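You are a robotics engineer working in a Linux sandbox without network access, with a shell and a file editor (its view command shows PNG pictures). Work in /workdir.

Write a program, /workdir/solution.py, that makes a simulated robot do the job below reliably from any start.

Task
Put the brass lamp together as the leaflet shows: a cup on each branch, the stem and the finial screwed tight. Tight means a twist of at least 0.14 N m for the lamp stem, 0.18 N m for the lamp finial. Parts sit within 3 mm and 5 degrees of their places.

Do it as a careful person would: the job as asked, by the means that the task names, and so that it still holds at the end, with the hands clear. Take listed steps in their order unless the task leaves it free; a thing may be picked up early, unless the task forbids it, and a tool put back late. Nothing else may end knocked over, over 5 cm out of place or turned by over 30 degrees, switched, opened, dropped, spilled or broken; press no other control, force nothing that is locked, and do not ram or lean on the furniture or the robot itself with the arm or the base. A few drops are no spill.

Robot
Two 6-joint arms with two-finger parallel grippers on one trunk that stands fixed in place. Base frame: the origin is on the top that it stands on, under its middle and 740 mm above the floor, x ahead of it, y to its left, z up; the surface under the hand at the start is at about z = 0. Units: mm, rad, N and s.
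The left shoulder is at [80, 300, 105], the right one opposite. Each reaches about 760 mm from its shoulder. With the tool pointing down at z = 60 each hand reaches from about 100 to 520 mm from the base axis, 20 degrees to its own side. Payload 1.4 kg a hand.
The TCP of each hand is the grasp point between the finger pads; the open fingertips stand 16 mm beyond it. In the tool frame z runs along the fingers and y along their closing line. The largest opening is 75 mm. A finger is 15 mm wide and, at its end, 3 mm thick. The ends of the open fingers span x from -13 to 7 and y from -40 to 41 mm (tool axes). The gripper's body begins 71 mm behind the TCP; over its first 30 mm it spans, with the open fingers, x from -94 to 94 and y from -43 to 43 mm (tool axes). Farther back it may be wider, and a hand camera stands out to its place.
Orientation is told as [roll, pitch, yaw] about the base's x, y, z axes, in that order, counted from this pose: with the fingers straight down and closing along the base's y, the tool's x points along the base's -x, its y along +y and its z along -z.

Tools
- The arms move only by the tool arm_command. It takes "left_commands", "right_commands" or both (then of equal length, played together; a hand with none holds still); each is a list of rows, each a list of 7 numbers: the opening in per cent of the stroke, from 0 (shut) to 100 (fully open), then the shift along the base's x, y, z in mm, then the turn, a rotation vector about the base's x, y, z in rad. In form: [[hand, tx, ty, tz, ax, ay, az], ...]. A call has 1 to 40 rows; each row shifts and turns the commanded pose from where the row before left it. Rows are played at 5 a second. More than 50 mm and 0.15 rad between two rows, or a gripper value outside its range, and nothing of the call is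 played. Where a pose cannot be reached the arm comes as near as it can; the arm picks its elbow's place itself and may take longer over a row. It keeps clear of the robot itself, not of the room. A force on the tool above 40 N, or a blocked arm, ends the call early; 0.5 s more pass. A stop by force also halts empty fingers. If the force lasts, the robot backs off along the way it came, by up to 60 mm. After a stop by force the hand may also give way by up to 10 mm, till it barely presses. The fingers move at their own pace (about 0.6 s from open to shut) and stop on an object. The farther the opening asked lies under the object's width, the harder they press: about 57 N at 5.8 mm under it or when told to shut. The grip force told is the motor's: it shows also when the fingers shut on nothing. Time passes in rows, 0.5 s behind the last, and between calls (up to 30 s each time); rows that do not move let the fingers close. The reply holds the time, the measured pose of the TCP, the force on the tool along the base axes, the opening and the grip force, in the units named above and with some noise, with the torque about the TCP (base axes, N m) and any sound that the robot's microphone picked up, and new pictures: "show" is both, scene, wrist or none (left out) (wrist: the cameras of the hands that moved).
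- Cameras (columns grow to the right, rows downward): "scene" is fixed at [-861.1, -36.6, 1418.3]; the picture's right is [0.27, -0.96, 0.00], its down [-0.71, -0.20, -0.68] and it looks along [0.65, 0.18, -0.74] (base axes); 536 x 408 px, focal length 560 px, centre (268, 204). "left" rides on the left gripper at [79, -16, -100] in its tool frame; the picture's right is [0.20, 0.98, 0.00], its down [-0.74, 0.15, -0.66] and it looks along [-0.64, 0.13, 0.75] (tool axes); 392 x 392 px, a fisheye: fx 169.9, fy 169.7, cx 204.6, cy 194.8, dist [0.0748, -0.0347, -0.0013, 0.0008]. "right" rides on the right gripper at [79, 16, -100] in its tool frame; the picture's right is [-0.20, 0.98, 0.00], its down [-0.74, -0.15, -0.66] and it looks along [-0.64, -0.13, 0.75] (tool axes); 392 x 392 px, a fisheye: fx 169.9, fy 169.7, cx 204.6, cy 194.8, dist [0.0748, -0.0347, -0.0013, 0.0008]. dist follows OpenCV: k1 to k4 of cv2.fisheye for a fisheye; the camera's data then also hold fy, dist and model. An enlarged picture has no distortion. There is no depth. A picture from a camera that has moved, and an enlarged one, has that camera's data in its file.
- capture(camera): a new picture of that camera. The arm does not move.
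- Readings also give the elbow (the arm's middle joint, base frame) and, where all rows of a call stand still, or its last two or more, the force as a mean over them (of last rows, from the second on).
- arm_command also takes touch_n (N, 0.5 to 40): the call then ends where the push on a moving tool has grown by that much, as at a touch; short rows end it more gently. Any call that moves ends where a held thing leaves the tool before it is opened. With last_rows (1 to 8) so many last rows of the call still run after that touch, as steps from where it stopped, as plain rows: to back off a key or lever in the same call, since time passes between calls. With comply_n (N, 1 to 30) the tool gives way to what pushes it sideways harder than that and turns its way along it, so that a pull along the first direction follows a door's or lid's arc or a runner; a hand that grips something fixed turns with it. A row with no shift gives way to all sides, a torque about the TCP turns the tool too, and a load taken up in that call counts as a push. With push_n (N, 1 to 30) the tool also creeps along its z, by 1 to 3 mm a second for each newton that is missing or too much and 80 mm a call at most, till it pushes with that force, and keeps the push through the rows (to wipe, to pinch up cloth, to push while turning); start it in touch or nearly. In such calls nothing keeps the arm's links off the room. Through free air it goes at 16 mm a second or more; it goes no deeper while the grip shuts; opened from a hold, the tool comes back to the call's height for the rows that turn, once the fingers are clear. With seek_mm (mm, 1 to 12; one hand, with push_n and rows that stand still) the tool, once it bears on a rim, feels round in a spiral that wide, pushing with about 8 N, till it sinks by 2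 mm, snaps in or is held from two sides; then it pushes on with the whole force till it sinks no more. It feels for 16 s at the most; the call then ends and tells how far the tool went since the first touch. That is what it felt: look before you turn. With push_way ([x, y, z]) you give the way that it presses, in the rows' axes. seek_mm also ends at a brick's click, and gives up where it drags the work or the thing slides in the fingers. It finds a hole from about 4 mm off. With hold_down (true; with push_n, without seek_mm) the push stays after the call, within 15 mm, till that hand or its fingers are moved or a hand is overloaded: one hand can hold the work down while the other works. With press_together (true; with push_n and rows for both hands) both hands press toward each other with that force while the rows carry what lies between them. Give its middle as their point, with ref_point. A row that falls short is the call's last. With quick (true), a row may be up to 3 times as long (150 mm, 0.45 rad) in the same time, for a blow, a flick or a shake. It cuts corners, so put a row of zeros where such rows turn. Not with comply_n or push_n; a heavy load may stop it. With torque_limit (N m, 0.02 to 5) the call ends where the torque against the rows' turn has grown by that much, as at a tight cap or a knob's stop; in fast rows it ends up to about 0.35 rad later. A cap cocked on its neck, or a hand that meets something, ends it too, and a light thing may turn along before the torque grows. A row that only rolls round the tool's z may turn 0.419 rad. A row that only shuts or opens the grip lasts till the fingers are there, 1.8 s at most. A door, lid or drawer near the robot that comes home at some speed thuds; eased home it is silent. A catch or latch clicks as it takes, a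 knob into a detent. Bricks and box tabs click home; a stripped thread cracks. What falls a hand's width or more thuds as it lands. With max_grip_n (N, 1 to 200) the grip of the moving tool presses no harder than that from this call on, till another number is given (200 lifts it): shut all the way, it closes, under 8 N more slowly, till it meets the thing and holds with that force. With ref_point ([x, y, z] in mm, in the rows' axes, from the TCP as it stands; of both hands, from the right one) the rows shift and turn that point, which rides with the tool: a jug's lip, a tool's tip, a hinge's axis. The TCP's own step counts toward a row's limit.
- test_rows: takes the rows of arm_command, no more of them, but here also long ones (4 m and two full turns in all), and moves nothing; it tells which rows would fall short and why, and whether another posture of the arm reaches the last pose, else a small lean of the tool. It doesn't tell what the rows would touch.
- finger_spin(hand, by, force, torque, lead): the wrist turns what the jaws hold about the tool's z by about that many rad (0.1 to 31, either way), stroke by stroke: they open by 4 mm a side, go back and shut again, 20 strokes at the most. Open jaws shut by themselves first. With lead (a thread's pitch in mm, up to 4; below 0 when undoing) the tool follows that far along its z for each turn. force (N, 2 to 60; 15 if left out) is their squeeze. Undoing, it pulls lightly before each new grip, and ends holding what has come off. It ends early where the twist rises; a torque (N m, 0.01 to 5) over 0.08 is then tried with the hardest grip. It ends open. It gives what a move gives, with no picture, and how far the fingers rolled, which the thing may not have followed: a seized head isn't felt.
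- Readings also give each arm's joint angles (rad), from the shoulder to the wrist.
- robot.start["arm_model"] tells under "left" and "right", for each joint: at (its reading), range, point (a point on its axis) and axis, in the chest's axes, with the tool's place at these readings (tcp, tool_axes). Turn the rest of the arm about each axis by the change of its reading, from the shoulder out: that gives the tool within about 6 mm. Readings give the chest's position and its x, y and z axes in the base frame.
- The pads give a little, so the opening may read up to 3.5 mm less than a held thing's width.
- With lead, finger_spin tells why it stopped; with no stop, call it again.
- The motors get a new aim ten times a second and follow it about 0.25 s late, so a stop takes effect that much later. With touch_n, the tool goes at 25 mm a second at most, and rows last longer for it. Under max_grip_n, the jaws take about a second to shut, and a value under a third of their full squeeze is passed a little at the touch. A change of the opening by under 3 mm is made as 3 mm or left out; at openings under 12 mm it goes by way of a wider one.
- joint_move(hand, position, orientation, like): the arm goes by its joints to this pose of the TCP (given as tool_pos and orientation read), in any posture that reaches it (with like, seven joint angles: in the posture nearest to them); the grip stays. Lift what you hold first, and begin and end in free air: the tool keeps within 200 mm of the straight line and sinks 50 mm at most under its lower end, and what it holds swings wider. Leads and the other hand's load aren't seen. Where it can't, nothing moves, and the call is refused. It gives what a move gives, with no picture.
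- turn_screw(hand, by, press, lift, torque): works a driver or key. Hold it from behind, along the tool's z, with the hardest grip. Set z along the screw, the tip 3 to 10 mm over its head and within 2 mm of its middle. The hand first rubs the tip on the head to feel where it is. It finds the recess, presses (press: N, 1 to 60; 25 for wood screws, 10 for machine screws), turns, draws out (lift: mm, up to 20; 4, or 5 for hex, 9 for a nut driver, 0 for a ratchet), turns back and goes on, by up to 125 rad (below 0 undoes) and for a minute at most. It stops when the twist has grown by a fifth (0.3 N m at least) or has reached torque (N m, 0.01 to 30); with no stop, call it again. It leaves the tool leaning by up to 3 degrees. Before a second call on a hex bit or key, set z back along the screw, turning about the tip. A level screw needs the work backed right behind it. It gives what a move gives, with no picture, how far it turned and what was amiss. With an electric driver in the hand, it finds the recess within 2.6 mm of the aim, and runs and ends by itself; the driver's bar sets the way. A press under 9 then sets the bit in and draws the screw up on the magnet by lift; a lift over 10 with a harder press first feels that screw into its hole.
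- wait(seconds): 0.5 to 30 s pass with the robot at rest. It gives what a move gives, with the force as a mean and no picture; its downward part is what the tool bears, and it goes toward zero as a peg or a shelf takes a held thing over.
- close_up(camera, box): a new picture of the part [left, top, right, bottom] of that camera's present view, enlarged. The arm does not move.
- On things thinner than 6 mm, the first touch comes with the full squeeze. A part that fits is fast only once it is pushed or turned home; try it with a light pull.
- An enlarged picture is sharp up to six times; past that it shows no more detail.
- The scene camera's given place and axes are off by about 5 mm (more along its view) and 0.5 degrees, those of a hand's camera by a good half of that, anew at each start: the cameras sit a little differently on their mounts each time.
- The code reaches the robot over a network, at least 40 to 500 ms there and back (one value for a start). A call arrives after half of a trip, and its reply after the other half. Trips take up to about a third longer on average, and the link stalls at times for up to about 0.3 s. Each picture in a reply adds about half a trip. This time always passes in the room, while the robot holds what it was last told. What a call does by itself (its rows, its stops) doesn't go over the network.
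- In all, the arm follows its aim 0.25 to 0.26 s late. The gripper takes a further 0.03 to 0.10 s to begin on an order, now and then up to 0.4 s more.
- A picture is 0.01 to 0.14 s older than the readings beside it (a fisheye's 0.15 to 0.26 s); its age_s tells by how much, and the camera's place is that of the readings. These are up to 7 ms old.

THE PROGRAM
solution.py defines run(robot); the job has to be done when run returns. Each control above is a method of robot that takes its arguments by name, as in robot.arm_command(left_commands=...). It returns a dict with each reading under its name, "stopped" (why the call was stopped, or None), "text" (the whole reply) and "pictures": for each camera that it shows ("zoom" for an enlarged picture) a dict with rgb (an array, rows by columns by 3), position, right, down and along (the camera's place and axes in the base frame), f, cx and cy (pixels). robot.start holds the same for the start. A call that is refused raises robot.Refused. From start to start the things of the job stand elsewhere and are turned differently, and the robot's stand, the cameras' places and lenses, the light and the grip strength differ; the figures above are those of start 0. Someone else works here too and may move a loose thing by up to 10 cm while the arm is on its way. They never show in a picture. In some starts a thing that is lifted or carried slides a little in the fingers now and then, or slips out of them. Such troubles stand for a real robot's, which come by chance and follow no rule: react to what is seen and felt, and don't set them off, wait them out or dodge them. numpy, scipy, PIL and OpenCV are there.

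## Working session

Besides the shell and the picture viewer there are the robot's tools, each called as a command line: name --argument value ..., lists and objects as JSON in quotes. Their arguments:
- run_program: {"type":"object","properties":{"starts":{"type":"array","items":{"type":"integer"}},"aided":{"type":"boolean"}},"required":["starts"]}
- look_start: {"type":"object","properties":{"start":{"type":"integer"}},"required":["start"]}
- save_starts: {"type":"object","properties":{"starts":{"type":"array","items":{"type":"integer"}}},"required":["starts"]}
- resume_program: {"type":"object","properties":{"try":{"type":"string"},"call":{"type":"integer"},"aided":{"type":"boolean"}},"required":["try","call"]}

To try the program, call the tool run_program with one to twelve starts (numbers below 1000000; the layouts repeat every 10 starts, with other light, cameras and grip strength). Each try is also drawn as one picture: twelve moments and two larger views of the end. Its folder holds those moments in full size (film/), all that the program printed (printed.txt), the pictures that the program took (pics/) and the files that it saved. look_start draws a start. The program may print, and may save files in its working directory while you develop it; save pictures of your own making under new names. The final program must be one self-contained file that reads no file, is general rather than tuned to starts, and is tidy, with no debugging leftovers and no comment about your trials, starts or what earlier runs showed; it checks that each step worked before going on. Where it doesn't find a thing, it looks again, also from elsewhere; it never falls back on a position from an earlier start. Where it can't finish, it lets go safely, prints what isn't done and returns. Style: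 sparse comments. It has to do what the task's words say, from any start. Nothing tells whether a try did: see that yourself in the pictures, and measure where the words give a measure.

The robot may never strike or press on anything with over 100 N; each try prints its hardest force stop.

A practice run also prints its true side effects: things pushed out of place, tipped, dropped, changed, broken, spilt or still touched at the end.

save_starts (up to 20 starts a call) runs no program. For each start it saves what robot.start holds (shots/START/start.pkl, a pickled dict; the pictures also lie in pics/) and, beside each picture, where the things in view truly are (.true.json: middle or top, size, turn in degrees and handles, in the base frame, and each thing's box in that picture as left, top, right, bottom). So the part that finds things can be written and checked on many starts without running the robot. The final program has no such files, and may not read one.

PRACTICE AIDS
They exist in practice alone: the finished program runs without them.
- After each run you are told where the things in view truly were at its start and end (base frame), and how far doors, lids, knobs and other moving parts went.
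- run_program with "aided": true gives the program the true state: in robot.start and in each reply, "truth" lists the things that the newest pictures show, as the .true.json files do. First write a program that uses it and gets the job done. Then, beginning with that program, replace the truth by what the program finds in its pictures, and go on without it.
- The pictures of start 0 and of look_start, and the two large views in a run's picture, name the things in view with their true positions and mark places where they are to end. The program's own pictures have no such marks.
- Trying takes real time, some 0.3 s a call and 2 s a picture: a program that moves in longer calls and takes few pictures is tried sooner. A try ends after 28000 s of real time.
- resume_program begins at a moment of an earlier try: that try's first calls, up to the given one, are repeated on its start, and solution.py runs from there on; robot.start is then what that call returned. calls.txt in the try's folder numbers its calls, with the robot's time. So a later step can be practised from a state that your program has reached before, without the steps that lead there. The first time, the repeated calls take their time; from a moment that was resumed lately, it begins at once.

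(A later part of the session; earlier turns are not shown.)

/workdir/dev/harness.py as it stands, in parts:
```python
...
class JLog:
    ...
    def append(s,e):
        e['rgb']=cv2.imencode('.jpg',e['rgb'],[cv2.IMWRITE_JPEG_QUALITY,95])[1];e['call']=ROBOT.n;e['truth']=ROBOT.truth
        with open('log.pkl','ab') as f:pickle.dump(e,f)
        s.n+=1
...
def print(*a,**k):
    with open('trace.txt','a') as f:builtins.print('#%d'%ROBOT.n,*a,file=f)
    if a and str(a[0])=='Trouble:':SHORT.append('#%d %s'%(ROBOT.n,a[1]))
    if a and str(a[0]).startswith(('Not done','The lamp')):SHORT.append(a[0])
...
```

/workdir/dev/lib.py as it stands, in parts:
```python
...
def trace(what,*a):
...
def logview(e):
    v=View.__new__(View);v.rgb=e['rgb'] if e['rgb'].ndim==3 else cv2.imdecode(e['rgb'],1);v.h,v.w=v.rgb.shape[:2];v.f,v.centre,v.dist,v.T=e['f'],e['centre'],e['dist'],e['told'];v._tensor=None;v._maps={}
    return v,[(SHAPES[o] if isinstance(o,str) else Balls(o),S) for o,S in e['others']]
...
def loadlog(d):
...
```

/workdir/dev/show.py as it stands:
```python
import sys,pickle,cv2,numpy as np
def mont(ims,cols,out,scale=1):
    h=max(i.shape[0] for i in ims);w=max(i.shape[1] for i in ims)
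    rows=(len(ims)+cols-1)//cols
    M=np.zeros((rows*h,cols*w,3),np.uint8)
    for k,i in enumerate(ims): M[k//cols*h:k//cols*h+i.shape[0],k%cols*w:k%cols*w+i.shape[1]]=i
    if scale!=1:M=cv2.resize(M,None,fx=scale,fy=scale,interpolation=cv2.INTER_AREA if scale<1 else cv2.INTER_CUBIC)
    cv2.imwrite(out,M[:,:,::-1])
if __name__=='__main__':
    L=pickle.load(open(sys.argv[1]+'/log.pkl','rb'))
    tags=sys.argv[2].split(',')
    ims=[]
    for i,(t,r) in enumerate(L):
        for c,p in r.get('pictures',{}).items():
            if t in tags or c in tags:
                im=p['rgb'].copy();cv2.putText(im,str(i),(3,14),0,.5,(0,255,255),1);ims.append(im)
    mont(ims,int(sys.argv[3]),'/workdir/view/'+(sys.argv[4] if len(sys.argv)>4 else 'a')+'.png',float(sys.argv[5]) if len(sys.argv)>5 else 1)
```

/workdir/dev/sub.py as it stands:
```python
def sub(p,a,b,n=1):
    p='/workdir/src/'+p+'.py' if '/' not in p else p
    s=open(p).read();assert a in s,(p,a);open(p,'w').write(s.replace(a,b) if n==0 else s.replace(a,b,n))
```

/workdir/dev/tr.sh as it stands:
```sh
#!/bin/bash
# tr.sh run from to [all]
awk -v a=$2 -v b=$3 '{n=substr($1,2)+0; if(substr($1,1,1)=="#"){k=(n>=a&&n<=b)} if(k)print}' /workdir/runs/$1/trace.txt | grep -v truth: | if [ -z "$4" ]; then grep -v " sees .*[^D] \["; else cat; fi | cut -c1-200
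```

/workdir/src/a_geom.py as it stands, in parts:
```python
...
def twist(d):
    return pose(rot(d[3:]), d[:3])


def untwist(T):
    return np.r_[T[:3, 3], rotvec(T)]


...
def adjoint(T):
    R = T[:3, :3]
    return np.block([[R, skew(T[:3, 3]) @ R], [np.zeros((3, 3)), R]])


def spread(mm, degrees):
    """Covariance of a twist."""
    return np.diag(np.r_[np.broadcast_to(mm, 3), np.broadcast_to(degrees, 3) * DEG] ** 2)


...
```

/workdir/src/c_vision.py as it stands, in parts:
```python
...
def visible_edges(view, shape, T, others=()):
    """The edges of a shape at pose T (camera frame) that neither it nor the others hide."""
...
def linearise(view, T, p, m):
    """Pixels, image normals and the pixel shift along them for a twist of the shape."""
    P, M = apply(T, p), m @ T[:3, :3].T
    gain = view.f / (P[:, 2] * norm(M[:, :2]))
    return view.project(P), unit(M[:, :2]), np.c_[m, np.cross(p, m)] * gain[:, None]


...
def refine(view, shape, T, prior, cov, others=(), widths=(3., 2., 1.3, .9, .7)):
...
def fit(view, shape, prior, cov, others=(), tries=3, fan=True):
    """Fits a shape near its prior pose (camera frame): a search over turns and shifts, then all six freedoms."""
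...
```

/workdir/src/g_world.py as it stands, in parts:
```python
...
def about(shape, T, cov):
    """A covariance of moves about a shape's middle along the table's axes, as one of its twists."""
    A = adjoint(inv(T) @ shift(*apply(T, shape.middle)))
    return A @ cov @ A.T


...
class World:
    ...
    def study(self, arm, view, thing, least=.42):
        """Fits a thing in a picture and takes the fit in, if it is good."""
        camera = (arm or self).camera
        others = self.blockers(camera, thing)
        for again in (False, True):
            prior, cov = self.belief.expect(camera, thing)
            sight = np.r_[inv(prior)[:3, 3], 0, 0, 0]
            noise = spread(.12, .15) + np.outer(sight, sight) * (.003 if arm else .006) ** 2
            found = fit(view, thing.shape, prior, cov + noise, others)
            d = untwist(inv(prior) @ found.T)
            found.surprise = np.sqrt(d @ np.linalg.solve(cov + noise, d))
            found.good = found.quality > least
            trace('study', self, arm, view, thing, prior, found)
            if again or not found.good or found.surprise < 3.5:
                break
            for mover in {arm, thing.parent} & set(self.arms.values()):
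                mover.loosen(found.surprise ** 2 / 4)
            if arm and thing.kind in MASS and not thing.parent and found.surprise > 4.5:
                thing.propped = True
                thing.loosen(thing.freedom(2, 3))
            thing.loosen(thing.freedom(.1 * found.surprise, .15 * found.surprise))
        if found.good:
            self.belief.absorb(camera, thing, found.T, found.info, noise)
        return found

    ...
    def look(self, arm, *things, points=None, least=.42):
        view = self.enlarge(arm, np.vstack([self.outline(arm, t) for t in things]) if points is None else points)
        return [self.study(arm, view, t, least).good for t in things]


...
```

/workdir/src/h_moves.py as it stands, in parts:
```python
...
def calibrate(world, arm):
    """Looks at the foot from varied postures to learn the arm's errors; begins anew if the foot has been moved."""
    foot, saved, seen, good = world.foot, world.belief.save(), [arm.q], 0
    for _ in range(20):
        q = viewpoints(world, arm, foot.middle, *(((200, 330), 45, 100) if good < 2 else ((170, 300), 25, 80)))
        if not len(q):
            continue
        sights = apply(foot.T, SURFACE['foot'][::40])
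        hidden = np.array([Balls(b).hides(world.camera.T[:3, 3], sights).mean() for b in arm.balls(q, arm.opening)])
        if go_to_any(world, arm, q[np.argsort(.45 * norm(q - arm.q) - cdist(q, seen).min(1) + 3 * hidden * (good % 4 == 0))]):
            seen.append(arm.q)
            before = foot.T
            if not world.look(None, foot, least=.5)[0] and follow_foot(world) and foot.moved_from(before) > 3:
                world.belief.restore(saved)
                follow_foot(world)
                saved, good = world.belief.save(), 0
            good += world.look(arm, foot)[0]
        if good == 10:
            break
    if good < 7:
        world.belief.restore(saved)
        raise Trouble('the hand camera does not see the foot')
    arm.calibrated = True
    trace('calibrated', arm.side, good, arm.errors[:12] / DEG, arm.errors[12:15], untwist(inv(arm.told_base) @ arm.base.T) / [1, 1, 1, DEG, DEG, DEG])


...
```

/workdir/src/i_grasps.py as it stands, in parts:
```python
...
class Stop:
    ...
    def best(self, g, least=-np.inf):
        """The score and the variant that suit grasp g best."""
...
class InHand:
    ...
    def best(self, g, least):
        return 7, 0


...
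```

```bash
cd /workdir/dev; ./tr.sh 039_start106 30 175 all | grep -v identify | cut -c1-150 | head -90; grep -h "^#.*audit" ../runs/039_start106/trace.txt ../runs/039_start111/trace.txt | tail -32 | cut -c1-100
```

```text
#33  [25] scene sees foot q0.63 n657 s1.0  [-1.2  0.1  1.1] [-0.  0. -0.]
#34  [26] left sees foot q0.45 n955 s2.7  [-10.  -10.9  -1.9] [-1.8  5.   3.7]
#37  [27] scene sees foot q0.64 n650 s0.6  [-0.5  0.   0.5] [-0.   0.   0.1]
#38  [28] left sees foot q0.40 n993 s4.3 BAD [-11.9  -2.3   4.3] [-1.4 -0.3 -1.7]
#41  [29] scene sees foot q0.64 n646 s0.4  [-0.9 -0.   0.8] [-0.  0.  0.]
#42  [30] left sees foot q0.27 n926 s2.0 BAD [-6.4 -9.  11.1] [-1.5  0.8 -1.1]
#45  [31] scene sees foot q0.64 n648 s0.4  [-0.9 -0.   0.8] [ 0. -0.  0.]
#46  [32] left sees foot q0.52 n958 s6.1  [-6.3 -1.1 13.4] [-1.8  2.3 -3.2]
#46  [33] left sees foot q0.52 n957 s4.3  [-6.  -0.8 13.5] [-1.6  2.1 -3.4]
#49  [34] scene sees foot q0.61 n658 s2.2  [-1.  -0.2  0.9] [ 0.1 -0.1  1.2]
#50  [35] left sees foot q0.24 n855 s2.0 BAD [ 0.9 -5.6  8.6] [-1.   0.8  0.4]
#53  [36] scene sees foot q0.61 n659 s0.9  [-0.2 -0.   0.2] [ 0.  -0.1  0.2]
#54  [37] left sees foot q0.20 n767 s2.4 BAD [ 1.2  2.4 -7. ] [ 1.2 -0.3 -0.1]
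#57  [38] scene sees foot q0.66 n582 s0.8  [-1.9 -0.1  1.5] [0.  0.  0.2]
#58  [39] left sees foot q0.64 n795 s6.5  [0.9 6.9 1. ] [-0.2 -2.  -0.7]
#58  [40] left sees foot q0.64 n795 s5.2  [0.9 6.9 1. ] [-0.2 -2.  -0.7]
#61  [41] scene sees foot q0.61 n674 s1.8  [-2.4 -0.6  2.3] [0.  0.1 0.7]
#62  [42] left sees foot q0.39 n919 s4.7 BAD [-3.9  3.3  0.9] [ 0.1  0.  -0.3]
#65  [43] scene sees foot q0.60 n670 s0.8  [-2.2 -0.1  1.8] [ 0.  -0.   0.2]
#66  [44] left sees foot q0.19 n874 s5.8 BAD [ 8.7 -0.3  7.6] [-1.6 -0.9 -0.4]
#69  [45] scene sees foot q0.62 n670 s0.6  [-1.4 -0.1  1.1] [ 0.  -0.   0.1]
#70  [46] left sees foot q0.39 n962 s5.8 BAD [ 14.6   9.7 -14.1] [-0.  -2.6  1.9]
#73  [47] scene sees foot q0.61 n670 s0.3  [-1.4 -0.1  1.1] [ 0.  -0.   0.1]
#74  [48] left sees foot q0.36 n950 s6.7 BAD [ 7.6 12.9 -7.8] [ 0.7 -2.5  0.5]
#77  [49] scene sees foot q0.61 n670 s0.3  [-1.2 -0.1  0.9] [ 0. -0.  0.]
#78  [50] left sees foot q0.43 n929 s7.9  [10.3  3.  -6.6] [-1.8 -0.8  0.2]
#78  [51] left sees foot q0.44 n926 s4.4  [12.5  7.6 -5.1] [ 0.2 -1.7 -0.8]
#81  [52] scene sees foot q0.60 n678 s1.9  [-4.4 -1.1  2.9] [0.  0.  0.5]
#82  [53] left sees foot q0.38 n852 s3.9 BAD [2.4 1.4 3.1] [ 0.1 -0.   0.5]
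#85  [54] scene sees foot q0.60 n676 s1.2  [-0.9 -0.   0.9] [0.  0.  0.3]
#86  [55] left sees foot q0.28 n909 s4.2 BAD [ 4.2 -4.1  8.2] [-1.4 -0.3  0.6]
#89  [56] scene sees foot q0.62 n674 s0.7  [-0.6  0.   0.6] [0.  0.  0.1]
#90  [57] left sees foot q0.32 n841 s4.9 BAD [-5.6 -0.8  9.1] [-0.4  0.8 -0.2]
#93  [58] scene sees foot q0.61 n675 s0.3  [-1.4 -0.1  1.1] [-0.  0.  0.]
#94  [59] left sees foot q0.29 n929 s4.3 BAD [-5.8 -6.9  8.6] [-1.1  0.  -0.3]
#97  [60] scene sees foot q0.61 n675 s0.3  [-0.9 -0.   0.8] [-0.   0.   0.1]
#98  [61] left sees foot q0.21 n965 s5.1 BAD [-7.2 -5.5  5.9] [-0.6  1.3 -0.2]
#101  [62] scene sees foot q0.61 n675 s0.2  [-0.8 -0.   0.7] [-0.  0.  0.]
#102  [63] left sees foot q0.64 n967 s7.4  [3.8 0.4 9.7] [-1.3 -0.9 -0.9]
#102  [64] left sees foot q0.64 n967 s5.2  [3.8 0.4 9.8] [-1.3 -0.9 -1. ]
#105  [65] scene sees foot q0.61 n680 s1.7  [-1.4 -0.9  1.2] [0.  0.  0.5]
#106  [66] left sees foot q0.37 n678 s3.3 BAD [ 7.  -0.9  1.4] [-0.6 -0.6  0.4]
#109  [67] scene sees foot q0.60 n684 s0.5  [-1.1 -0.1  0.8] [ 0.  -0.   0.1]
#110  [68] left sees foot q0.35 n928 s3.1 BAD [ 5.   2.1 -6.5] [ 0.3 -1.1 -0.2]
#110 Trouble: the hand camera does not see the foot
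#115  [69] scene sees foot q0.63 n655 s1.1  [-1.4  0.1  1.3] [-0.  0.  0.]
#116  [70] left sees foot q0.49 n933 s1.8  [ 1.3 -7.   8.4] [-2.6  2.9  3.4]
#119  [71] scene sees foot q0.66 n443 s0.3  [-1.8 -0.1  1.4] [-0.  0.  0.]
#120  [72] left sees foot q0.39 n923 s2.1 BAD [-0.8 -1.7 -1.1] [-0.4 -0.2 -0.9]
#123  [73] scene sees foot q0.66 n624 s0.5  [-1.   0.   0.8] [ 0.  -0.   0.1]
#124  [74] left sees foot q0.54 n936 s4.9  [-3.7  4.6  9.2] [-1.8  0.5 -0.8]
#124  [75] left sees foot q0.54 n935 s4.5  [-3.8  4.6  9.2] [-1.8  0.5 -0.9]
#127  [76] scene sees foot q0.59 n468 s0.9  [-4.7 -0.6  3.6] [ 0.  -0.  -0.1]
#128  [77] left sees foot q0.28 n873 s3.1 BAD [-5.7 -0.4  3.1] [ 0.4  0.4 -0.3]
#131  [78] scene sees foot q0.68 n524 s1.5  [-1.2 -0.   1.1] [0.  0.  0.6]
#132  [79] left sees foot q0.53 n935 s5.6  [-5.9  4.2  7.9] [-0.2  0.5 -0.3]
#132  [80] left sees foot q0.57 n935 s5.4  [-5.   4.9  8.2] [ 0.   0.2 -0.3]
#135  [81] scene sees foot q0.69 n534 s1.2  [-1.  -0.6  1. ] [ 0.  -0.   0.3]
#136  [82] left sees foot q0.35 n947 s6.2 BAD [ -2.8   4.  -15.7] [ 2.4 -0.6 -0.4]
#139  [83] scene sees foot q0.69 n536 s0.3  [-0.8 -0.1  0.7] [ 0. -0.  0.]
#140  [84] left sees foot q0.66 n957 s6.9  [-4.3 10.   2.4] [-0.2 -0.6 -0.8]
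#140  [85] left sees foot q0.66 n958 s4.8  [-4.3 10.   2.4] [-0.2 -0.6 -0.9]
#143  [86] scene sees foot q0.68 n564 s1.5  [-1.7 -1.   1.5] [ 0.1 -0.   0.2]
#144  [87] left sees foot q0.51 n913 s3.4  [-0.6  4.7 -1.9] [ 0.2 -0.2 -0.2]
#147  [88] scene sees foot q0.68 n557 s0.6  [-1.6 -0.1  1.3] [ 0.  -0.   0.1]
#148  [89] left sees foot q0.48 n903 s5.0  [-5.1  0.7  6.9] [-0.8  0.3 -0.4]
#148  [90] left sees foot q0.48 n903 s4.3  [-5.1  0.7  6.9] [-0.8  0.3 -0.3]
#151  [91] scene sees foot q0.68 n581 s1.1  [-0.6 -0.5  0.7] [0. 0. 0.]
#152  [92] left sees foot q0.61 n955 s7.2  [-3.7  4.5  6.7] [-0.3  0.1 -0.4]
#152  [93] left sees foot q0.61 n955 s5.4  [-3.7  4.6  6.7] [-0.3  0.1 -0.4]
#155  [94] scene sees foot q0.68 n557 s2.1  [-1.2 -1.4  1.3] [ 0. -0. -0.]
#156  [95] left sees foot q0.60 n778 s4.9  [2.6 5.  0.4] [ 0.3 -0.2 -0. ]
#156  [96] left sees foot q0.59 n776 s3.7  [2.6 5.1 0.4] [ 0.3 -0.3 -0.1]
#159  [97] scene sees foot q0.67 n578 s1.6  [-1.7 -0.8  1.3] [ 0.  -0.   0.2]
#160  [98] left sees foot q0.65 n940 s5.2  [-2.1 -2.   5.2] [-0.  -0.2 -0.3]
#160  [99] left sees foot q0.65 n940 s4.1  [-2.1 -2.   5.2] [-0.  -0.2 -0.3]
#163  [100] scene sees foot q0.67 n610 s0.5  [-0.2  0.   0.4] [-0.  0. -0.]
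#164  [101] left sees foot q0.63 n883 s1.8  [1.2 0.3 1.3] [ 0.2 -0.1 -0.2]
#164 calibrated left 10 [-0.21 -0.13  0.25  1.51 -0.34 -2.31  0.    0.31  0.18  0.46  0.84 -0.  ] [ 5.87 -6.34  4.37] [ 0.25  0.01 -0.08  0.14 -0.66 -
#167  [103] left sees dish q0.64 n392 s2.0  [-0.1  0.  -2.3] [ 0.1  0.1 -0. ]
#168  [105] left sees finial q0.67 n204 s1.3  [-0.8  0.  -0. ] [ 0.  -0.4  0. ]
#169  [107] left sees branch q0.60 n254 s0.8  [0.4 0.  0.1] [0.  0.2 0. ]
#1148 audit finial [334.  47. 267.] True [ 0.48 -0.96  0.01]
#1149 audit cup [332. -61. 138.] True [0.48 0.06 0.  ]
#1150 audit cup [272. 134. 138.] True [ 0.42 -0.21  0.01]
#1154 audit cup [435.  13. 139.] True [1.04 0.6  0.01]
#1158 audit cup [231.  15. 138.] True [ 0.53 -0.04  0.  ]
#1162 audit cup [398. 133. 138.] True [0.27 0.25 0.01]
#440 audit cup [294. 197. 138.] True [0.44 0.32 0.01]
#444 audit cup [370. 300. 138.] True [ 0.53 -0.26  0.  ]
#445 audit branch [379. 129. 112.] True [0.81 0.29 0.03]
#446 audit branch [459. 154. 112.] True [0.43 0.1  0.03]
#447 audit branch [460. 237. 112.] True [ 0.51 -0.25  0.03]
#471 audit cup [293. 198. 138.] True [0.41 0.41 0.01]
#472 audit cup [370. 300. 138.] True [ 0.4  -0.13  0.  ]
#473 audit branch [379. 130. 112.] True [0.81 0.21 0.03]
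#477 audit branch [459. 154. 112.] True [0.64 0.13 0.03]
#478 audit branch [460. 237. 112.] True [ 0.58 -0.22  0.03]
#1181 audit finial [396. 193. 267.] True [ 0.24 -0.28  0.  ]
#1182 audit cup [362.  91. 138.] True [ 0.24 -0.45  0.  ]
#1183 audit cup [288. 195. 138.] True [0.49 0.48 0.01]
#1187 audit cup [365. 296. 138.] True [ 0.45 -0.17  0.01]
#1188 audit cup [484. 254. 138.] True [ 0.9  -0.16  0.  ]
#1189 audit cup [483. 128. 138.] True [0.05 0.05 0.  ]
```

```bash
cd /workdir/dev; ./tr.sh 039_start112 33 130 all | grep -v identify | cut -c1-150 | head -60; grep truth: ../runs/039_start112/trace.txt | head -3 | cut -c1-900; ./tr.sh 039_start112 264 280 all
```

```text
#36  [34] scene sees foot q0.68 n1050 s0.3  [0.3 1.4 1.3] [-0.  0. -0.]
#37  [35] left sees foot q0.47 n911 s2.8  [ -5.4 -19.2 -13.1] [-1.9  4.3  0.5]
#40  [36] scene sees foot q0.69 n1051 s0.6  [0.3 1.3 1.1] [ 0.1 -0.  -0. ]
#41  [37] left sees foot q0.39 n954 s4.8 BAD [-9.9  3.6 -7.2] [ 0.4  0.1 -0.8]
#44  [38] scene sees foot q0.69 n1051 s0.5  [0.3 1.5 1.4] [-0. -0.  0.]
#45  [39] left sees foot q0.46 n870 s3.6  [ 2.9 10.3  0.2] [ 1.4 -1.7 -0. ]
#45  [40] left sees foot q0.46 n871 s3.6  [ 2.9 10.3  0.2] [ 1.4 -1.7 -0.3]
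#48  [41] scene sees foot q0.68 n1051 s0.7  [0.3 1.3 1.1] [ 0.  -0.   0.3]
#49  [42] left sees foot q0.40 n886 s4.8 BAD [-9.8 -7.7 -3.7] [ 1.  -0.8  0.2]
#52  [43] scene sees foot q0.66 n1051 s0.3  [0.2 0.8 0.8] [ 0. -0.  0.]
#53  [44] left sees foot q0.59 n890 s4.3  [-14.8  -2.7  -5.9] [ 0.6  0.4 -0.4]
#53  [45] left sees foot q0.60 n909 s3.8  [-14.8  -2.7  -5.9] [ 0.5  0.4 -0.4]
#56  [46] scene sees foot q0.68 n1051 s0.8  [0.4 1.2 1.1] [0.  0.  0.3]
#57  [47] left sees foot q0.51 n812 s7.6  [-2.7  2.4  4. ] [ 0.5 -1.2  0.3]
#57  [48] left sees foot q0.60 n813 s7.4  [-2.7  3.   5.7] [ 0.4 -1.8  0.4]
#60  [49] scene sees foot q0.69 n1051 s2.8  [2.2 0.9 1. ] [ 0.   0.  -0.3]
#61  [50] left sees foot q0.43 n974 s6.5  [ 0.8 -8.  10.9] [-1.3 -0.7 -0.4]
#61  [51] left sees foot q0.45 n968 s3.9  [ 1.1 -8.4 10.7] [-1.3 -0.7  0.3]
#64  [52] scene sees foot q0.68 n1051 s2.2  [0.6 1.5 1. ] [-0.   0.  -0.8]
#65  [53] left sees foot q0.43 n928 s4.1  [ 2.  -0.3  0.2] [ 0.5 -1.1 -0.1]
#65  [54] left sees foot q0.43 n928 s3.5  [ 1.9 -0.2  0.3] [ 0.4 -1.1 -0.4]
#68  [55] scene sees foot q0.67 n1051 s0.5  [0.3 1.  0.8] [-0.   0.   0.1]
#69  [56] left sees foot q0.38 n935 s5.4 BAD [-4.6  5.4 -1. ] [0.1 0.4 0.4]
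#72  [57] scene sees foot q0.65 n836 s0.3  [0.3 1.4 1.2] [0. 0. 0.]
#73  [58] left sees foot q0.40 n896 s6.7 BAD [-10.4   3.7  -4.8] [ 1.7  0.2 -1. ]
#76  [59] scene sees foot q0.69 n700 s0.5  [0.2 1.1 1. ] [0.  0.  0.1]
#77  [60] left sees foot q0.23 n877 s6.6 BAD [-12.4   2.1 -11.6] [1.2 1.7 0.3]
#80  [61] scene sees foot q0.69 n501 s0.4  [0.4 1.7 1.5] [ 0. -0.  0.]
#81  [62] left sees foot q0.19 n749 s3.5 BAD [-2.2  2.4 -7.3] [0.9 0.8 0.1]
#84  [63] scene sees foot q0.62 n600 s0.7  [0.3 1.2 1. ] [ 0.   0.  -0.1]
#85  [64] left sees foot q0.23 n723 s5.2 BAD [-1.6  0.5 -9.4] [0.6 1.1 1. ]
#88  [65] scene sees foot q0.69 n1051 s0.4  [0.2 0.8 0.7] [ 0.  0. -0.]
#89  [66] left sees foot q0.45 n921 s4.5  [-3.7  1.5  0.9] [ 0.8 -0.3  0.1]
#89  [67] left sees foot q0.47 n929 s4.2  [-3.4  1.8  1.1] [ 0.9 -0.6  0.4]
#92  [68] scene sees foot q0.67 n416 s1.2  [0.9 1.6 1.4] [ 0.1 -0.  -0.1]
#93  [69] left sees foot q0.25 n909 s4.7 BAD [-4.7 -0.3 -5.8] [0.3 0.5 0.5]
#96  [70] scene sees foot q0.58 n685 s1.2  [0.2 0.4 0.4] [ 0.  -0.  -0.4]
#97  [71] left sees foot q0.36 n896 s5.4 BAD [-2.7 -3.9 -8. ] [ 0.3  0.8 -0.1]
#100  [72] scene sees foot q0.69 n1050 s0.5  [0.1 0.6 0.5] [ 0.   0.  -0.1]
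#101  [73] left sees foot q0.39 n960 s4.5 BAD [-4.7  2.9 -2.5] [0.4 0.6 0.8]
#104  [74] scene sees foot q0.66 n1039 s0.7  [0.1 0.5 0.4] [ 0.  -0.  -0.1]
#105  [75] left sees foot q0.42 n816 s1.6 BAD [ 0.5 -0.9 -1.1] [-0.  -0.1 -0.2]
#108  [76] scene sees foot q0.65 n980 s0.4  [0.2 0.8 0.7] [ 0.   0.  -0.1]
#109  [77] left sees foot q0.32 n862 s4.9 BAD [-2.6 -0.5 -5.9] [-0.2  0.3  0.3]
#112  [78] scene sees foot q0.69 n1051 s0.4  [0.1 0.6 0.5] [ 0. -0. -0.]
#113  [79] left sees foot q0.42 n905 s3.6  [ 3.1 -0.7  3.6] [ 0.3 -0.6 -0.1]
#113  [80] left sees foot q0.43 n905 s3.2  [ 3.2 -0.7  3.5] [ 0.3 -0.6 -0.1]
#113 calibrated left 8 [-0.19  1.45  0.03  2.31  3.43  3.21  0.    0.12 -0.11  0.15  0.55 -0.  ] [10.49  3.76  3.73] [-1.64  0.94  0.22 -0.32 -0.16 -0
#124  [86] scene sees cup q0.76 n265 s0.4  [0.1 0.5 1.3] [-0.1  0.   0. ]
#125 --- checkpoint 125 t=128 cpu=32
#125 rake [[  0.02   0.36   0.93 812.27]
 [  1.    -0.01  -0.02 279.16]
 [ -0.     0.93  -0.36  29.65]
 [  0.     0.     0.     1.  ]] 1.9473575170067328 left 178
#128  [87] left sees finial q0.32 n198 s3.5 BAD [ 8.4 -6.3  1.1] [ 0.3 -0.6 -0.7]
#129  [88] left sees finial q0.75 n196 s3.8  [  2.6 -17.3  -3.1] [-0.8  0.4 -0.4]
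#129  [89] left sees finial q0.75 n196 s3.7  [  2.6 -17.3  -3.1] [-0.8  0.4 -0.5]
#130 --- checkpoint 130 t=148 cpu=34
#130 rake [[  0.02   0.36   0.93 812.04]
 [  1.    -0.01  -0.02 282.78]
#125 truth: foot [14.  7. -0.] t1.02 branch [11. 11.  0.] t1.03 cup [14.  6. -0.] t1.09 branch [11.  6.  0.] t1.05 cup [13.  4. -0.] t1.09 branch [14.  9.  0.] t1.02 cup [18.  7. -0.] t1.08 branch [10.  9.  0.] t0.88 cup [15.  8. -0.] t0.95 branch [12.  7.  0.] t1.01 cup [12.  5. -0.] t1.08 dish [16.  6. -0.] t1.02 spacer [9. 7. 0.] t1.10 bowl [19.  9.  0.] t1.02 stem [12. 10. -0.] t0.91 finial [13. 11. -1.] t1.00 EXTRA can[ 276. -468.   98.] t0.64 EXTRA rack[570. 396.  13.] t0.90
#130 truth: foot [11.  7. -0.] t1.02 branch [ 9. 11.  0.] t1.03 cup [11.  6. -0.] t1.09 branch [8. 6. 0.] t1.05 cup [10.  5. -0.] t1.09 branch [11.  9.  0.] t1.02 cup [15.  7. -0.] t1.08 branch [8. 9. 0.] t0.88 cup [12.  8. -0.] t0.95 branch [9. 7. 0.] t1.01 cup [ 9.  6. -0.] t1.08 dish [13.  7. -0.] t1.02 spacer [ 6.  7. -0.] t1.10 bowl [15.  9.  0.] t1.02 stem [ 9. 10. -0.] t0.91 finial [-2. 15. -1.] t1.00
#141 truth: foot [13.  7. -0.] t1.02 branch [10. 11.  0.] t1.03 cup [13.  6. -0.] t1.09 branch [10.  6.  0.] t1.05 cup [11.  4. -0.] t1.09 branch [12.  9.  0.] t1.02 branch [9. 9. 0.] t0.88 cup [13.  8. -0.] t0.95 branch [11.  7.  0.] t1.01 cup [10.  6. -0.] t1.08 dish [14.  6. -0.] t1.02 spacer [ 8.  7. -0.] t1.10 bowl [17.  8.  0.] t1.02 stem [10. 10. -0.] t0.91 finial [-4. 15.  0.] t1.04
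#266  [163] left sees branch q0.68 n319 s6.8  [-1.3  6.1  1.1] [ 0.5 -0.1 -0.1]
#266  [164] left sees branch q0.70 n322 s2.3  [-2.8  5.9  1.8] [ 0.4 -0.5 -0.1]
#268  [165] left sees branch q0.69 n320 s2.7  [-2.3  1.  -0.3] [0.  0.1 0. ]
#270  [166] left sees branch q0.69 n314 s1.7  [-1.2 -0.2  0.2] [-0.1  0.1 -0. ]
#270 Trouble: the branch has moved
#272 --- checkpoint 272 t=377 cpu=62
#272 scores [[5.0, -30.0, -30.0, 5.0], [19.0, 25.0, 27.0, -30.0], [-6.0, -30.0, 19.0, 22.0], [28.0, 25.0, 25.0, 28.0]]
#272 carry left branch [588. 168.  21.] to [380. 143.  87.] True 27.4 5.6
#275  [167] left sees branch q0.39 n280 s3.2 BAD [ 0.5  3.2 -1.7] [-0.2 -0.2 -0.1]
#276  [168] left sees branch q0.71 n279 s3.1  [ 8.5  3.1 -2.2] [-0.4  0.1  0.4]
#276 Trouble: the branch has moved
#278 --- checkpoint 278 t=390 cpu=64
#278 scores [[8.0, -30.0, -30.0, 7.0], [19.0, 25.0, 27.0, -30.0], [-6.0, -30.0, 19.0, 22.0], [28.0, 25.0, 25.0, 28.0]]
#278 carry left branch [580. 169.  21.] to [380. 143.  87.] True 27.4 5.6
```

```bash
cd /workdir/runs; for d in 03[0-9]_start*; do [ -f $d/trace.txt ] || continue; echo -n "$d: "; awk '/calibrated/{exit} / (left|right) sees foot/{printf "%s/%s ", substr($6,3), substr($8,2)}' $d/trace.txt | cut -c1-130; echo; done | grep -v ": $" | tail -42
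```

```text
031_start54: .64/2.2 .68/0.6 .68/1.7 .65/1.7 .68/1.5 .68/1.3 .72/2.0 .68/1.2 .69/1.7 .68/1.2 

031_start58: .67/1.7 .69/1.9 .68/1.0 .69/1.1 .68/1.5 .68/2.3 .72/1.9 .67/1.6 .72/0.9 .69/2.6 

031_start59: .65/2.2 .68/2.8 .64/1.5 .68/1.4 .68/2.4 .69/1.7 .69/2.0 .71/2.2 .69/1.4 .69/1.4 

036_start57: .66/0.7 .68/1.6 .67/1.9 .71/1.0 .71/2.4 .70/1.6 .73/0.9 .73/2.4 .74/1.8 .70/1.9 

036_start60: .59/1.0 .65/2.0 .59/3.1 .69/1.4 .67/1.8 .70/1.4 .69/1.3 .64/0.7 .62/2.3 .67/1.3 

036_start62: .54/1.9 .67/4.4 .67/4.1 .63/3.4 .68/1.8 .68/2.6 .67/1.8 .68/2.1 .67/2.1 .67/1.6 .72/1.3 

036_start63: .57/1.3 .68/3.3 .69/1.2 .63/2.1 .70/2.9 .69/1.9 .70/1.8 .69/2.4 .65/1.5 .69/1.4 

036_start65: .57/0.9 .71/5.1 .71/4.2 .69/2.9 .66/1.3 .70/1.5 .69/2.3 .66/1.8 .71/3.1 .67/1.4 .70/1.9 

036_start66: .68/1.2 .71/2.6 .72/1.6 .68/1.3 .72/2.1 .72/1.9 .70/1.0 .71/1.4 .71/1.4 .67/1.9 

038_start102: .30/3.3 .63/2.7 .68/2.1 .65/2.0 .69/1.8 .70/2.0 .72/2.1 .70/2.0 .70/1.5 .69/2.0 .73/0.8 

038_start105: .59/1.6 .63/1.9 .63/3.0 .67/1.6 .60/2.3 .69/1.7 .69/1.5 .66/1.3 .61/2.4 .62/1.0 

038_start107: .66/1.1 .66/2.2 .67/1.4 .69/1.5 .68/1.3 .70/1.6 .66/1.2 .66/1.9 .67/2.1 .70/0.9 

038_start108: .61/1.9 .62/2.2 .66/1.7 .66/2.4 .66/1.6 .65/1.5 .64/1.7 .66/1.6 .66/1.0 .65/1.3 

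038_start112: .67/3.5 .67/3.5 .27/4.6 .11/2.5 .20/4.2 .19/4.0 .14/3.8 .15/4.0 .17/3.1 .17/3.2 .22/5.3 .20/5.0 .14/4.4 .13/4.1 .24/3.2 .23/2.4 .2

038_start115: .69/1.1 .67/1.5 .69/1.4 .71/1.2 .69/1.1 .71/1.7 .68/2.1 .69/3.4 .69/1.6 .70/1.5 

039_start103: .65/1.1 .66/1.9 .62/2.6 .68/1.8 .65/2.2 .68/0.9 .69/2.0 .62/1.2 .68/1.0 .68/1.9 

039_start106: .45/2.7 .40/4.3 .27/2.0 .52/6.1 .52/4.3 .24/2.0 .20/2.4 .64/6.5 .64/5.2 .39/4.7 .19/5.8 .39/5.8 .36/6.7 .43/7.9 .44/4.4 .38/3.9 .2

039_start110: .67/1.1 .69/2.1 .67/1.8 .71/1.4 .68/2.3 .71/1.9 .69/0.8 .70/2.2 .70/1.7 .72/3.0 

039_start111: .70/0.7 .67/2.3 .71/2.0 .69/0.9 .66/1.6 .68/2.0 .71/1.3 .70/1.6 .70/2.2 .64/0.6 

039_start112: .47/2.8 .39/4.8 .46/3.6 .46/3.6 .40/4.8 .59/4.3 .60/3.8 .51/7.6 .60/7.4 .43/6.5 .45/3.9 .43/4.1 .43/3.5 .38/5.4 .40/6.7 .23/6.6 .1

039_start118: .65/1.6 .67/2.3 .69/2.0 .69/2.2 .68/1.4 .68/1.9 .69/1.0 .70/1.1 .70/2.0 .69/0.8 
```

```bash
cd /workdir/dev; cat sl.py; python sl.py ../runs/039_start106 26,28,30,32,39,70 3 1
```

```text
from lib import *
import sys
from show import mont
L=loadlog(sys.argv[1]);ims=[]
idx=[]
for a in sys.argv[2].split(','):
    if ':' in a:b,c=a.split(':');idx+=range(len(L))[int(b or 0):int(c or len(L))]
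    else:idx.append(int(a))
s=float(sys.argv[4]) if len(sys.argv)>4 else 1
for i in idx:
    e=L[i];v,o=logview(e)
    im=draw(v,[(SHAPES[e['kind']],e['T'])] if e['kind'] and len(sys.argv)<6 else [],s=s,others=o);cv2.putText(im,'%d %s %.2f'%(i,e['kind'],e['q']),(3,14),0,.5,(0,255,255),1);ims.append(im)
mont(ims,int(sys.argv[3]),'/workdir/view/a.png')
```

View /workdir/view/a.png

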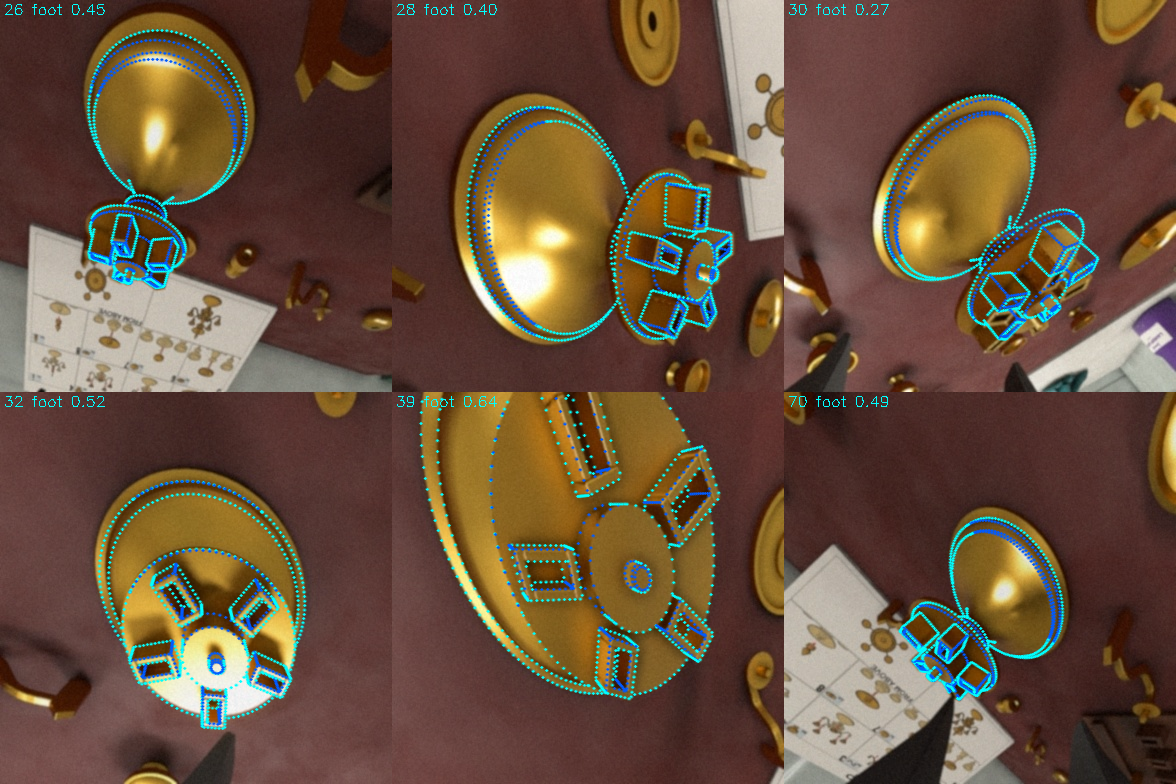

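```bash
cd /workdir/dev; export OMP_NUM_THREADS=1; cat > t_polish.py <<'EOF'
from lib import *
import glob
def polish(view,shape,best,prior,cov,others,n,px,rng):
    for _ in range(n):
        p,m,_c,_i=visible_edges(view,shape,best.T,others)
        if len(p)<12:break
        J=linearise(view,best.T,p,m)[2]
        C=np.linalg.inv(J.T@J/len(J)*6/px**2+np.linalg.inv(cov))
        d=rng.multivariate_normal(np.zeros(6),C)
        f=refine(view,shape,best.T@twist(d),prior,cov,others,(4.,2.8,2.,1.4,1.,.7))
        if f.quality>best.quality:best=f
        if best.quality>.62:break
    return best,_
cases=[('039_start106',[26,28,30,32,35,37,70,72]),('039_start112',[35,37,39,42,50,56]),('036_start62',None),('036_start63',None),('036_start65',None),('038_start102',None)]
for r,idx in cases:
    L=loadlog('../runs/'+r)
    if idx is None:idx=[next(i for i,e in enumerate(L) if e['kind']=='foot' and e['side']!='scene' and 'prior' in e)]
    for i in idx:
        e=L[i];v,o=logview(e);A=adjoint(inv(e['prior']));cov=A@spread(10,3)@A.T
        t0=time.time();f=fit(v,SHAPES['foot'],e['prior'],cov,o);t1=time.time()
        out=[]
        for px in(6,10,16):
            rs=[polish(v,SHAPES['foot'],f,e['prior'],cov,o,12,px,np.random.default_rng(s)) for s in range(3)]
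            out.append(' '.join('%.2f/%d'%(g.quality,k) for g,k in rs))
        print(r,i,'%.2f fit %.2f %.1fs'%(e['q'],f.quality,t1-t0),*out,'%.1fs'%((time.time()-t1)/9),sep=' | ',flush=True)
EOF
python t_polish.py
```

```text
039_start106 | 26 | 0.45 fit 0.44 0.1s | 0.60/11 0.60/11 0.60/11 | 0.60/11 0.60/11 0.60/11 | 0.60/11 0.60/11 0.60/11 | 0.5s
039_start106 | 28 | 0.40 fit 0.42 0.1s | 0.63/6 0.63/4 0.63/4 | 0.63/6 0.63/4 0.63/4 | 0.63/6 0.63/4 0.63/2 | 0.3s
039_start106 | 30 | 0.27 fit 0.64 0.1s | 0.64/0 0.64/0 0.64/0 | 0.64/0 0.64/0 0.64/0 | 0.64/0 0.64/0 0.64/0 | 0.0s
039_start106 | 32 | 0.52 fit 0.51 0.1s | 0.66/2 0.66/2 0.66/6 | 0.66/2 0.66/2 0.66/0 | 0.66/2 0.66/2 0.66/0 | 0.1s
039_start106 | 35 | 0.24 fit 0.43 0.2s | 0.57/11 0.57/11 0.57/11 | 0.57/11 0.57/11 0.57/11 | 0.57/11 0.58/11 0.57/11 | 0.5s
039_start106 | 37 | 0.20 fit 0.61 0.2s | 0.61/11 0.61/11 0.61/11 | 0.61/11 0.61/11 0.61/11 | 0.61/11 0.61/11 0.61/11 | 0.5s
039_start106 | 70 | 0.49 fit 0.48 0.1s | 0.59/11 0.59/11 0.59/11 | 0.59/11 0.59/11 0.59/11 | 0.59/11 0.59/11 0.59/11 | 0.5s
039_start106 | 72 | 0.39 fit 0.62 0.1s | 0.62/0 0.62/0 0.62/0 | 0.62/0 0.62/0 0.62/0 | 0.62/0 0.62/0 0.62/0 | 0.0s
039_start112 | 35 | 0.47 fit 0.48 0.1s | 0.66/1 0.66/1 0.67/1 | 0.66/1 0.67/1 0.67/1 | 0.66/1 0.67/2 0.66/6 | 0.2s
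039_start112 | 37 | 0.39 fit 0.69 0.1s | 0.69/0 0.69/0 0.69/0 | 0.69/0 0.69/0 0.69/0 | 0.69/0 0.69/0 0.69/0 | 0.0s
039_start112 | 39 | 0.46 fit 0.68 0.1s | 0.68/0 0.68/0 0.68/0 | 0.68/0 0.68/0 0.68/0 | 0.68/0 0.68/0 0.68/0 | 0.1s
039_start112 | 42 | 0.40 fit 0.70 0.1s | 0.70/0 0.70/0 0.70/0 | 0.70/0 0.70/0 0.70/0 | 0.70/0 0.70/0 0.70/0 | 0.0s
039_start112 | 50 | 0.43 fit 0.72 0.1s | 0.72/0 0.72/0 0.72/0 | 0.72/0 0.72/0 0.72/0 | 0.72/0 0.72/0 0.72/0 | 0.0s
039_start112 | 56 | 0.38 fit 0.71 0.1s | 0.71/0 0.71/0 0.71/0 | 0.71/0 0.71/0 0.71/0 | 0.71/0 0.71/0 0.71/0 | 0.1s
036_start62 | 32 | 0.54 fit 0.54 0.1s | 0.63/0 0.63/0 0.63/0 | 0.63/0 0.63/0 0.63/0 | 0.63/0 0.63/0 0.63/0 | 0.1s
036_start63 | 27 | 0.57 fit 0.46 0.1s | 0.67/1 0.67/1 0.67/2 | 0.67/1 0.67/3 0.67/2 | 0.67/0 0.67/1 0.67/2 | 0.1s
036_start65 | 40 | 0.57 fit 0.57 0.1s | 0.67/0 0.67/0 0.67/0 | 0.67/0 0.67/0 0.67/0 | 0.67/1 0.67/0 0.67/0 | 0.1s
038_start102 | 34 | 0.30 fit 0.30 0.2s | 0.31/11 0.31/11 0.31/11 | 0.31/11 0.30/11 0.31/11 | 0.31/11 0.33/11 0.31/11 | 0.6s
```

```bash
cd /workdir/dev; export OMP_NUM_THREADS=1; cat >> ../src/c_vision.py <<'EOF'


def improve(view, shape, best, prior, cov, others):
    """Starts a middling fit anew from poses close by, as it may have caught on a neighbouring edge."""
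    rng = np.random.default_rng(0)
    for _ in range(10):
        doubt = np.linalg.inv(best.info / (6 * best.count + 1) + np.linalg.inv(cov))
        if not .33 < best.quality < .63 or np.trace(best.info @ doubt) < 2 * best.count:
            break
        start = best.T @ twist(np.linalg.cholesky(doubt) @ rng.normal(size=6))
        found = refine(view, shape, start, prior, cov, others, (4., 2.8, 2., 1.4, 1., .7))
        if found.quality > max(best.quality + .025, .53) and found.count > .85 * best.count:
            best = found
    return best
EOF
PYTHONPATH=. python - <<'EOF'
from sub import sub
sub('g_world','''            found = fit(view, thing.shape, prior, cov + noise, others)
''','''            found = improve(view, thing.shape, fit(view, thing.shape, prior, cov + noise, others), prior, cov + noise, others)
''')
sub('h_moves','''            good += world.look(arm, foot)[0]''','''            good += world.look(arm, foot, least=.55 - .015 * max(n - 2 * good - 3, 0))[0]''')
sub('h_moves','''    for _ in range(20):
        q = viewpoints''','''    for n in range(20):
        q = viewpoints''')
EOF
cat > t_polish.py <<'EOF'
from lib import *
import sys
for r in sys.argv[1:]:
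    L=loadlog('../runs/'+r);t0=time.time();n=0
    for i,e in enumerate(L):
        if 'prior' not in e or not .33<e['q']<.63:continue
        v,o=logview(e);sh=SHAPES[e['kind']];A=adjoint(inv(e['prior']));cov=about(sh,e['prior'],spread(3,4))
        f=refine(v,sh,e['T'],e['prior'],cov,o,(1.,.7));g=improve(v,sh,f,e['prior'],cov,o);n+=1
        if g is not f:print(r,i,e['side'],e['kind'],'%.2f %.2f %.2f n%d'%(e['q'],f.quality,g.quality,g.count),untwist(inv(f.T)@g.T)/[1,1,1,DEG,DEG,DEG])
    print(r,n,len(L),'%.0fs'%(time.time()-t0))
EOF
python t_polish.py 039_start110 039_start111 038_start108
```

```text
039_start110 351 scene stem 0.61 0.62 0.65 n30 [ 0.43 -0.6  -0.06 -0.78 -0.42  0.  ]
039_start110 374 left stem 0.61 0.58 0.62 n127 [ 0.7   0.52 -0.85  0.79 -0.37 -0.  ]
039_start110 428 scene finial 0.56 0.55 0.58 n81 [ 0.34  0.33 -0.42  1.05 -0.71  0.01]
039_start110 65 473 18s
039_start111 213 left cup 0.45 0.45 0.72 n141 [ 1.28 -0.89 -0.81 -1.56 -2.15  0.05]
039_start111 462 scene finial 0.57 0.57 0.61 n81 [ 0.05  0.31  0.02  0.45 -0.16 -0.01]
039_start111 54 519 7s
038_start108 247 scene foot 0.61 0.60 0.64 n80 [ 0.02  0.08  0.2   0.04 -0.03  0.08]
038_start108 311 scene spacer 0.37 0.37 0.57 n45 [  1.23   0.91   1.84  -1.04 -10.32  -0.01]
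038_start108 124 541 29s
```

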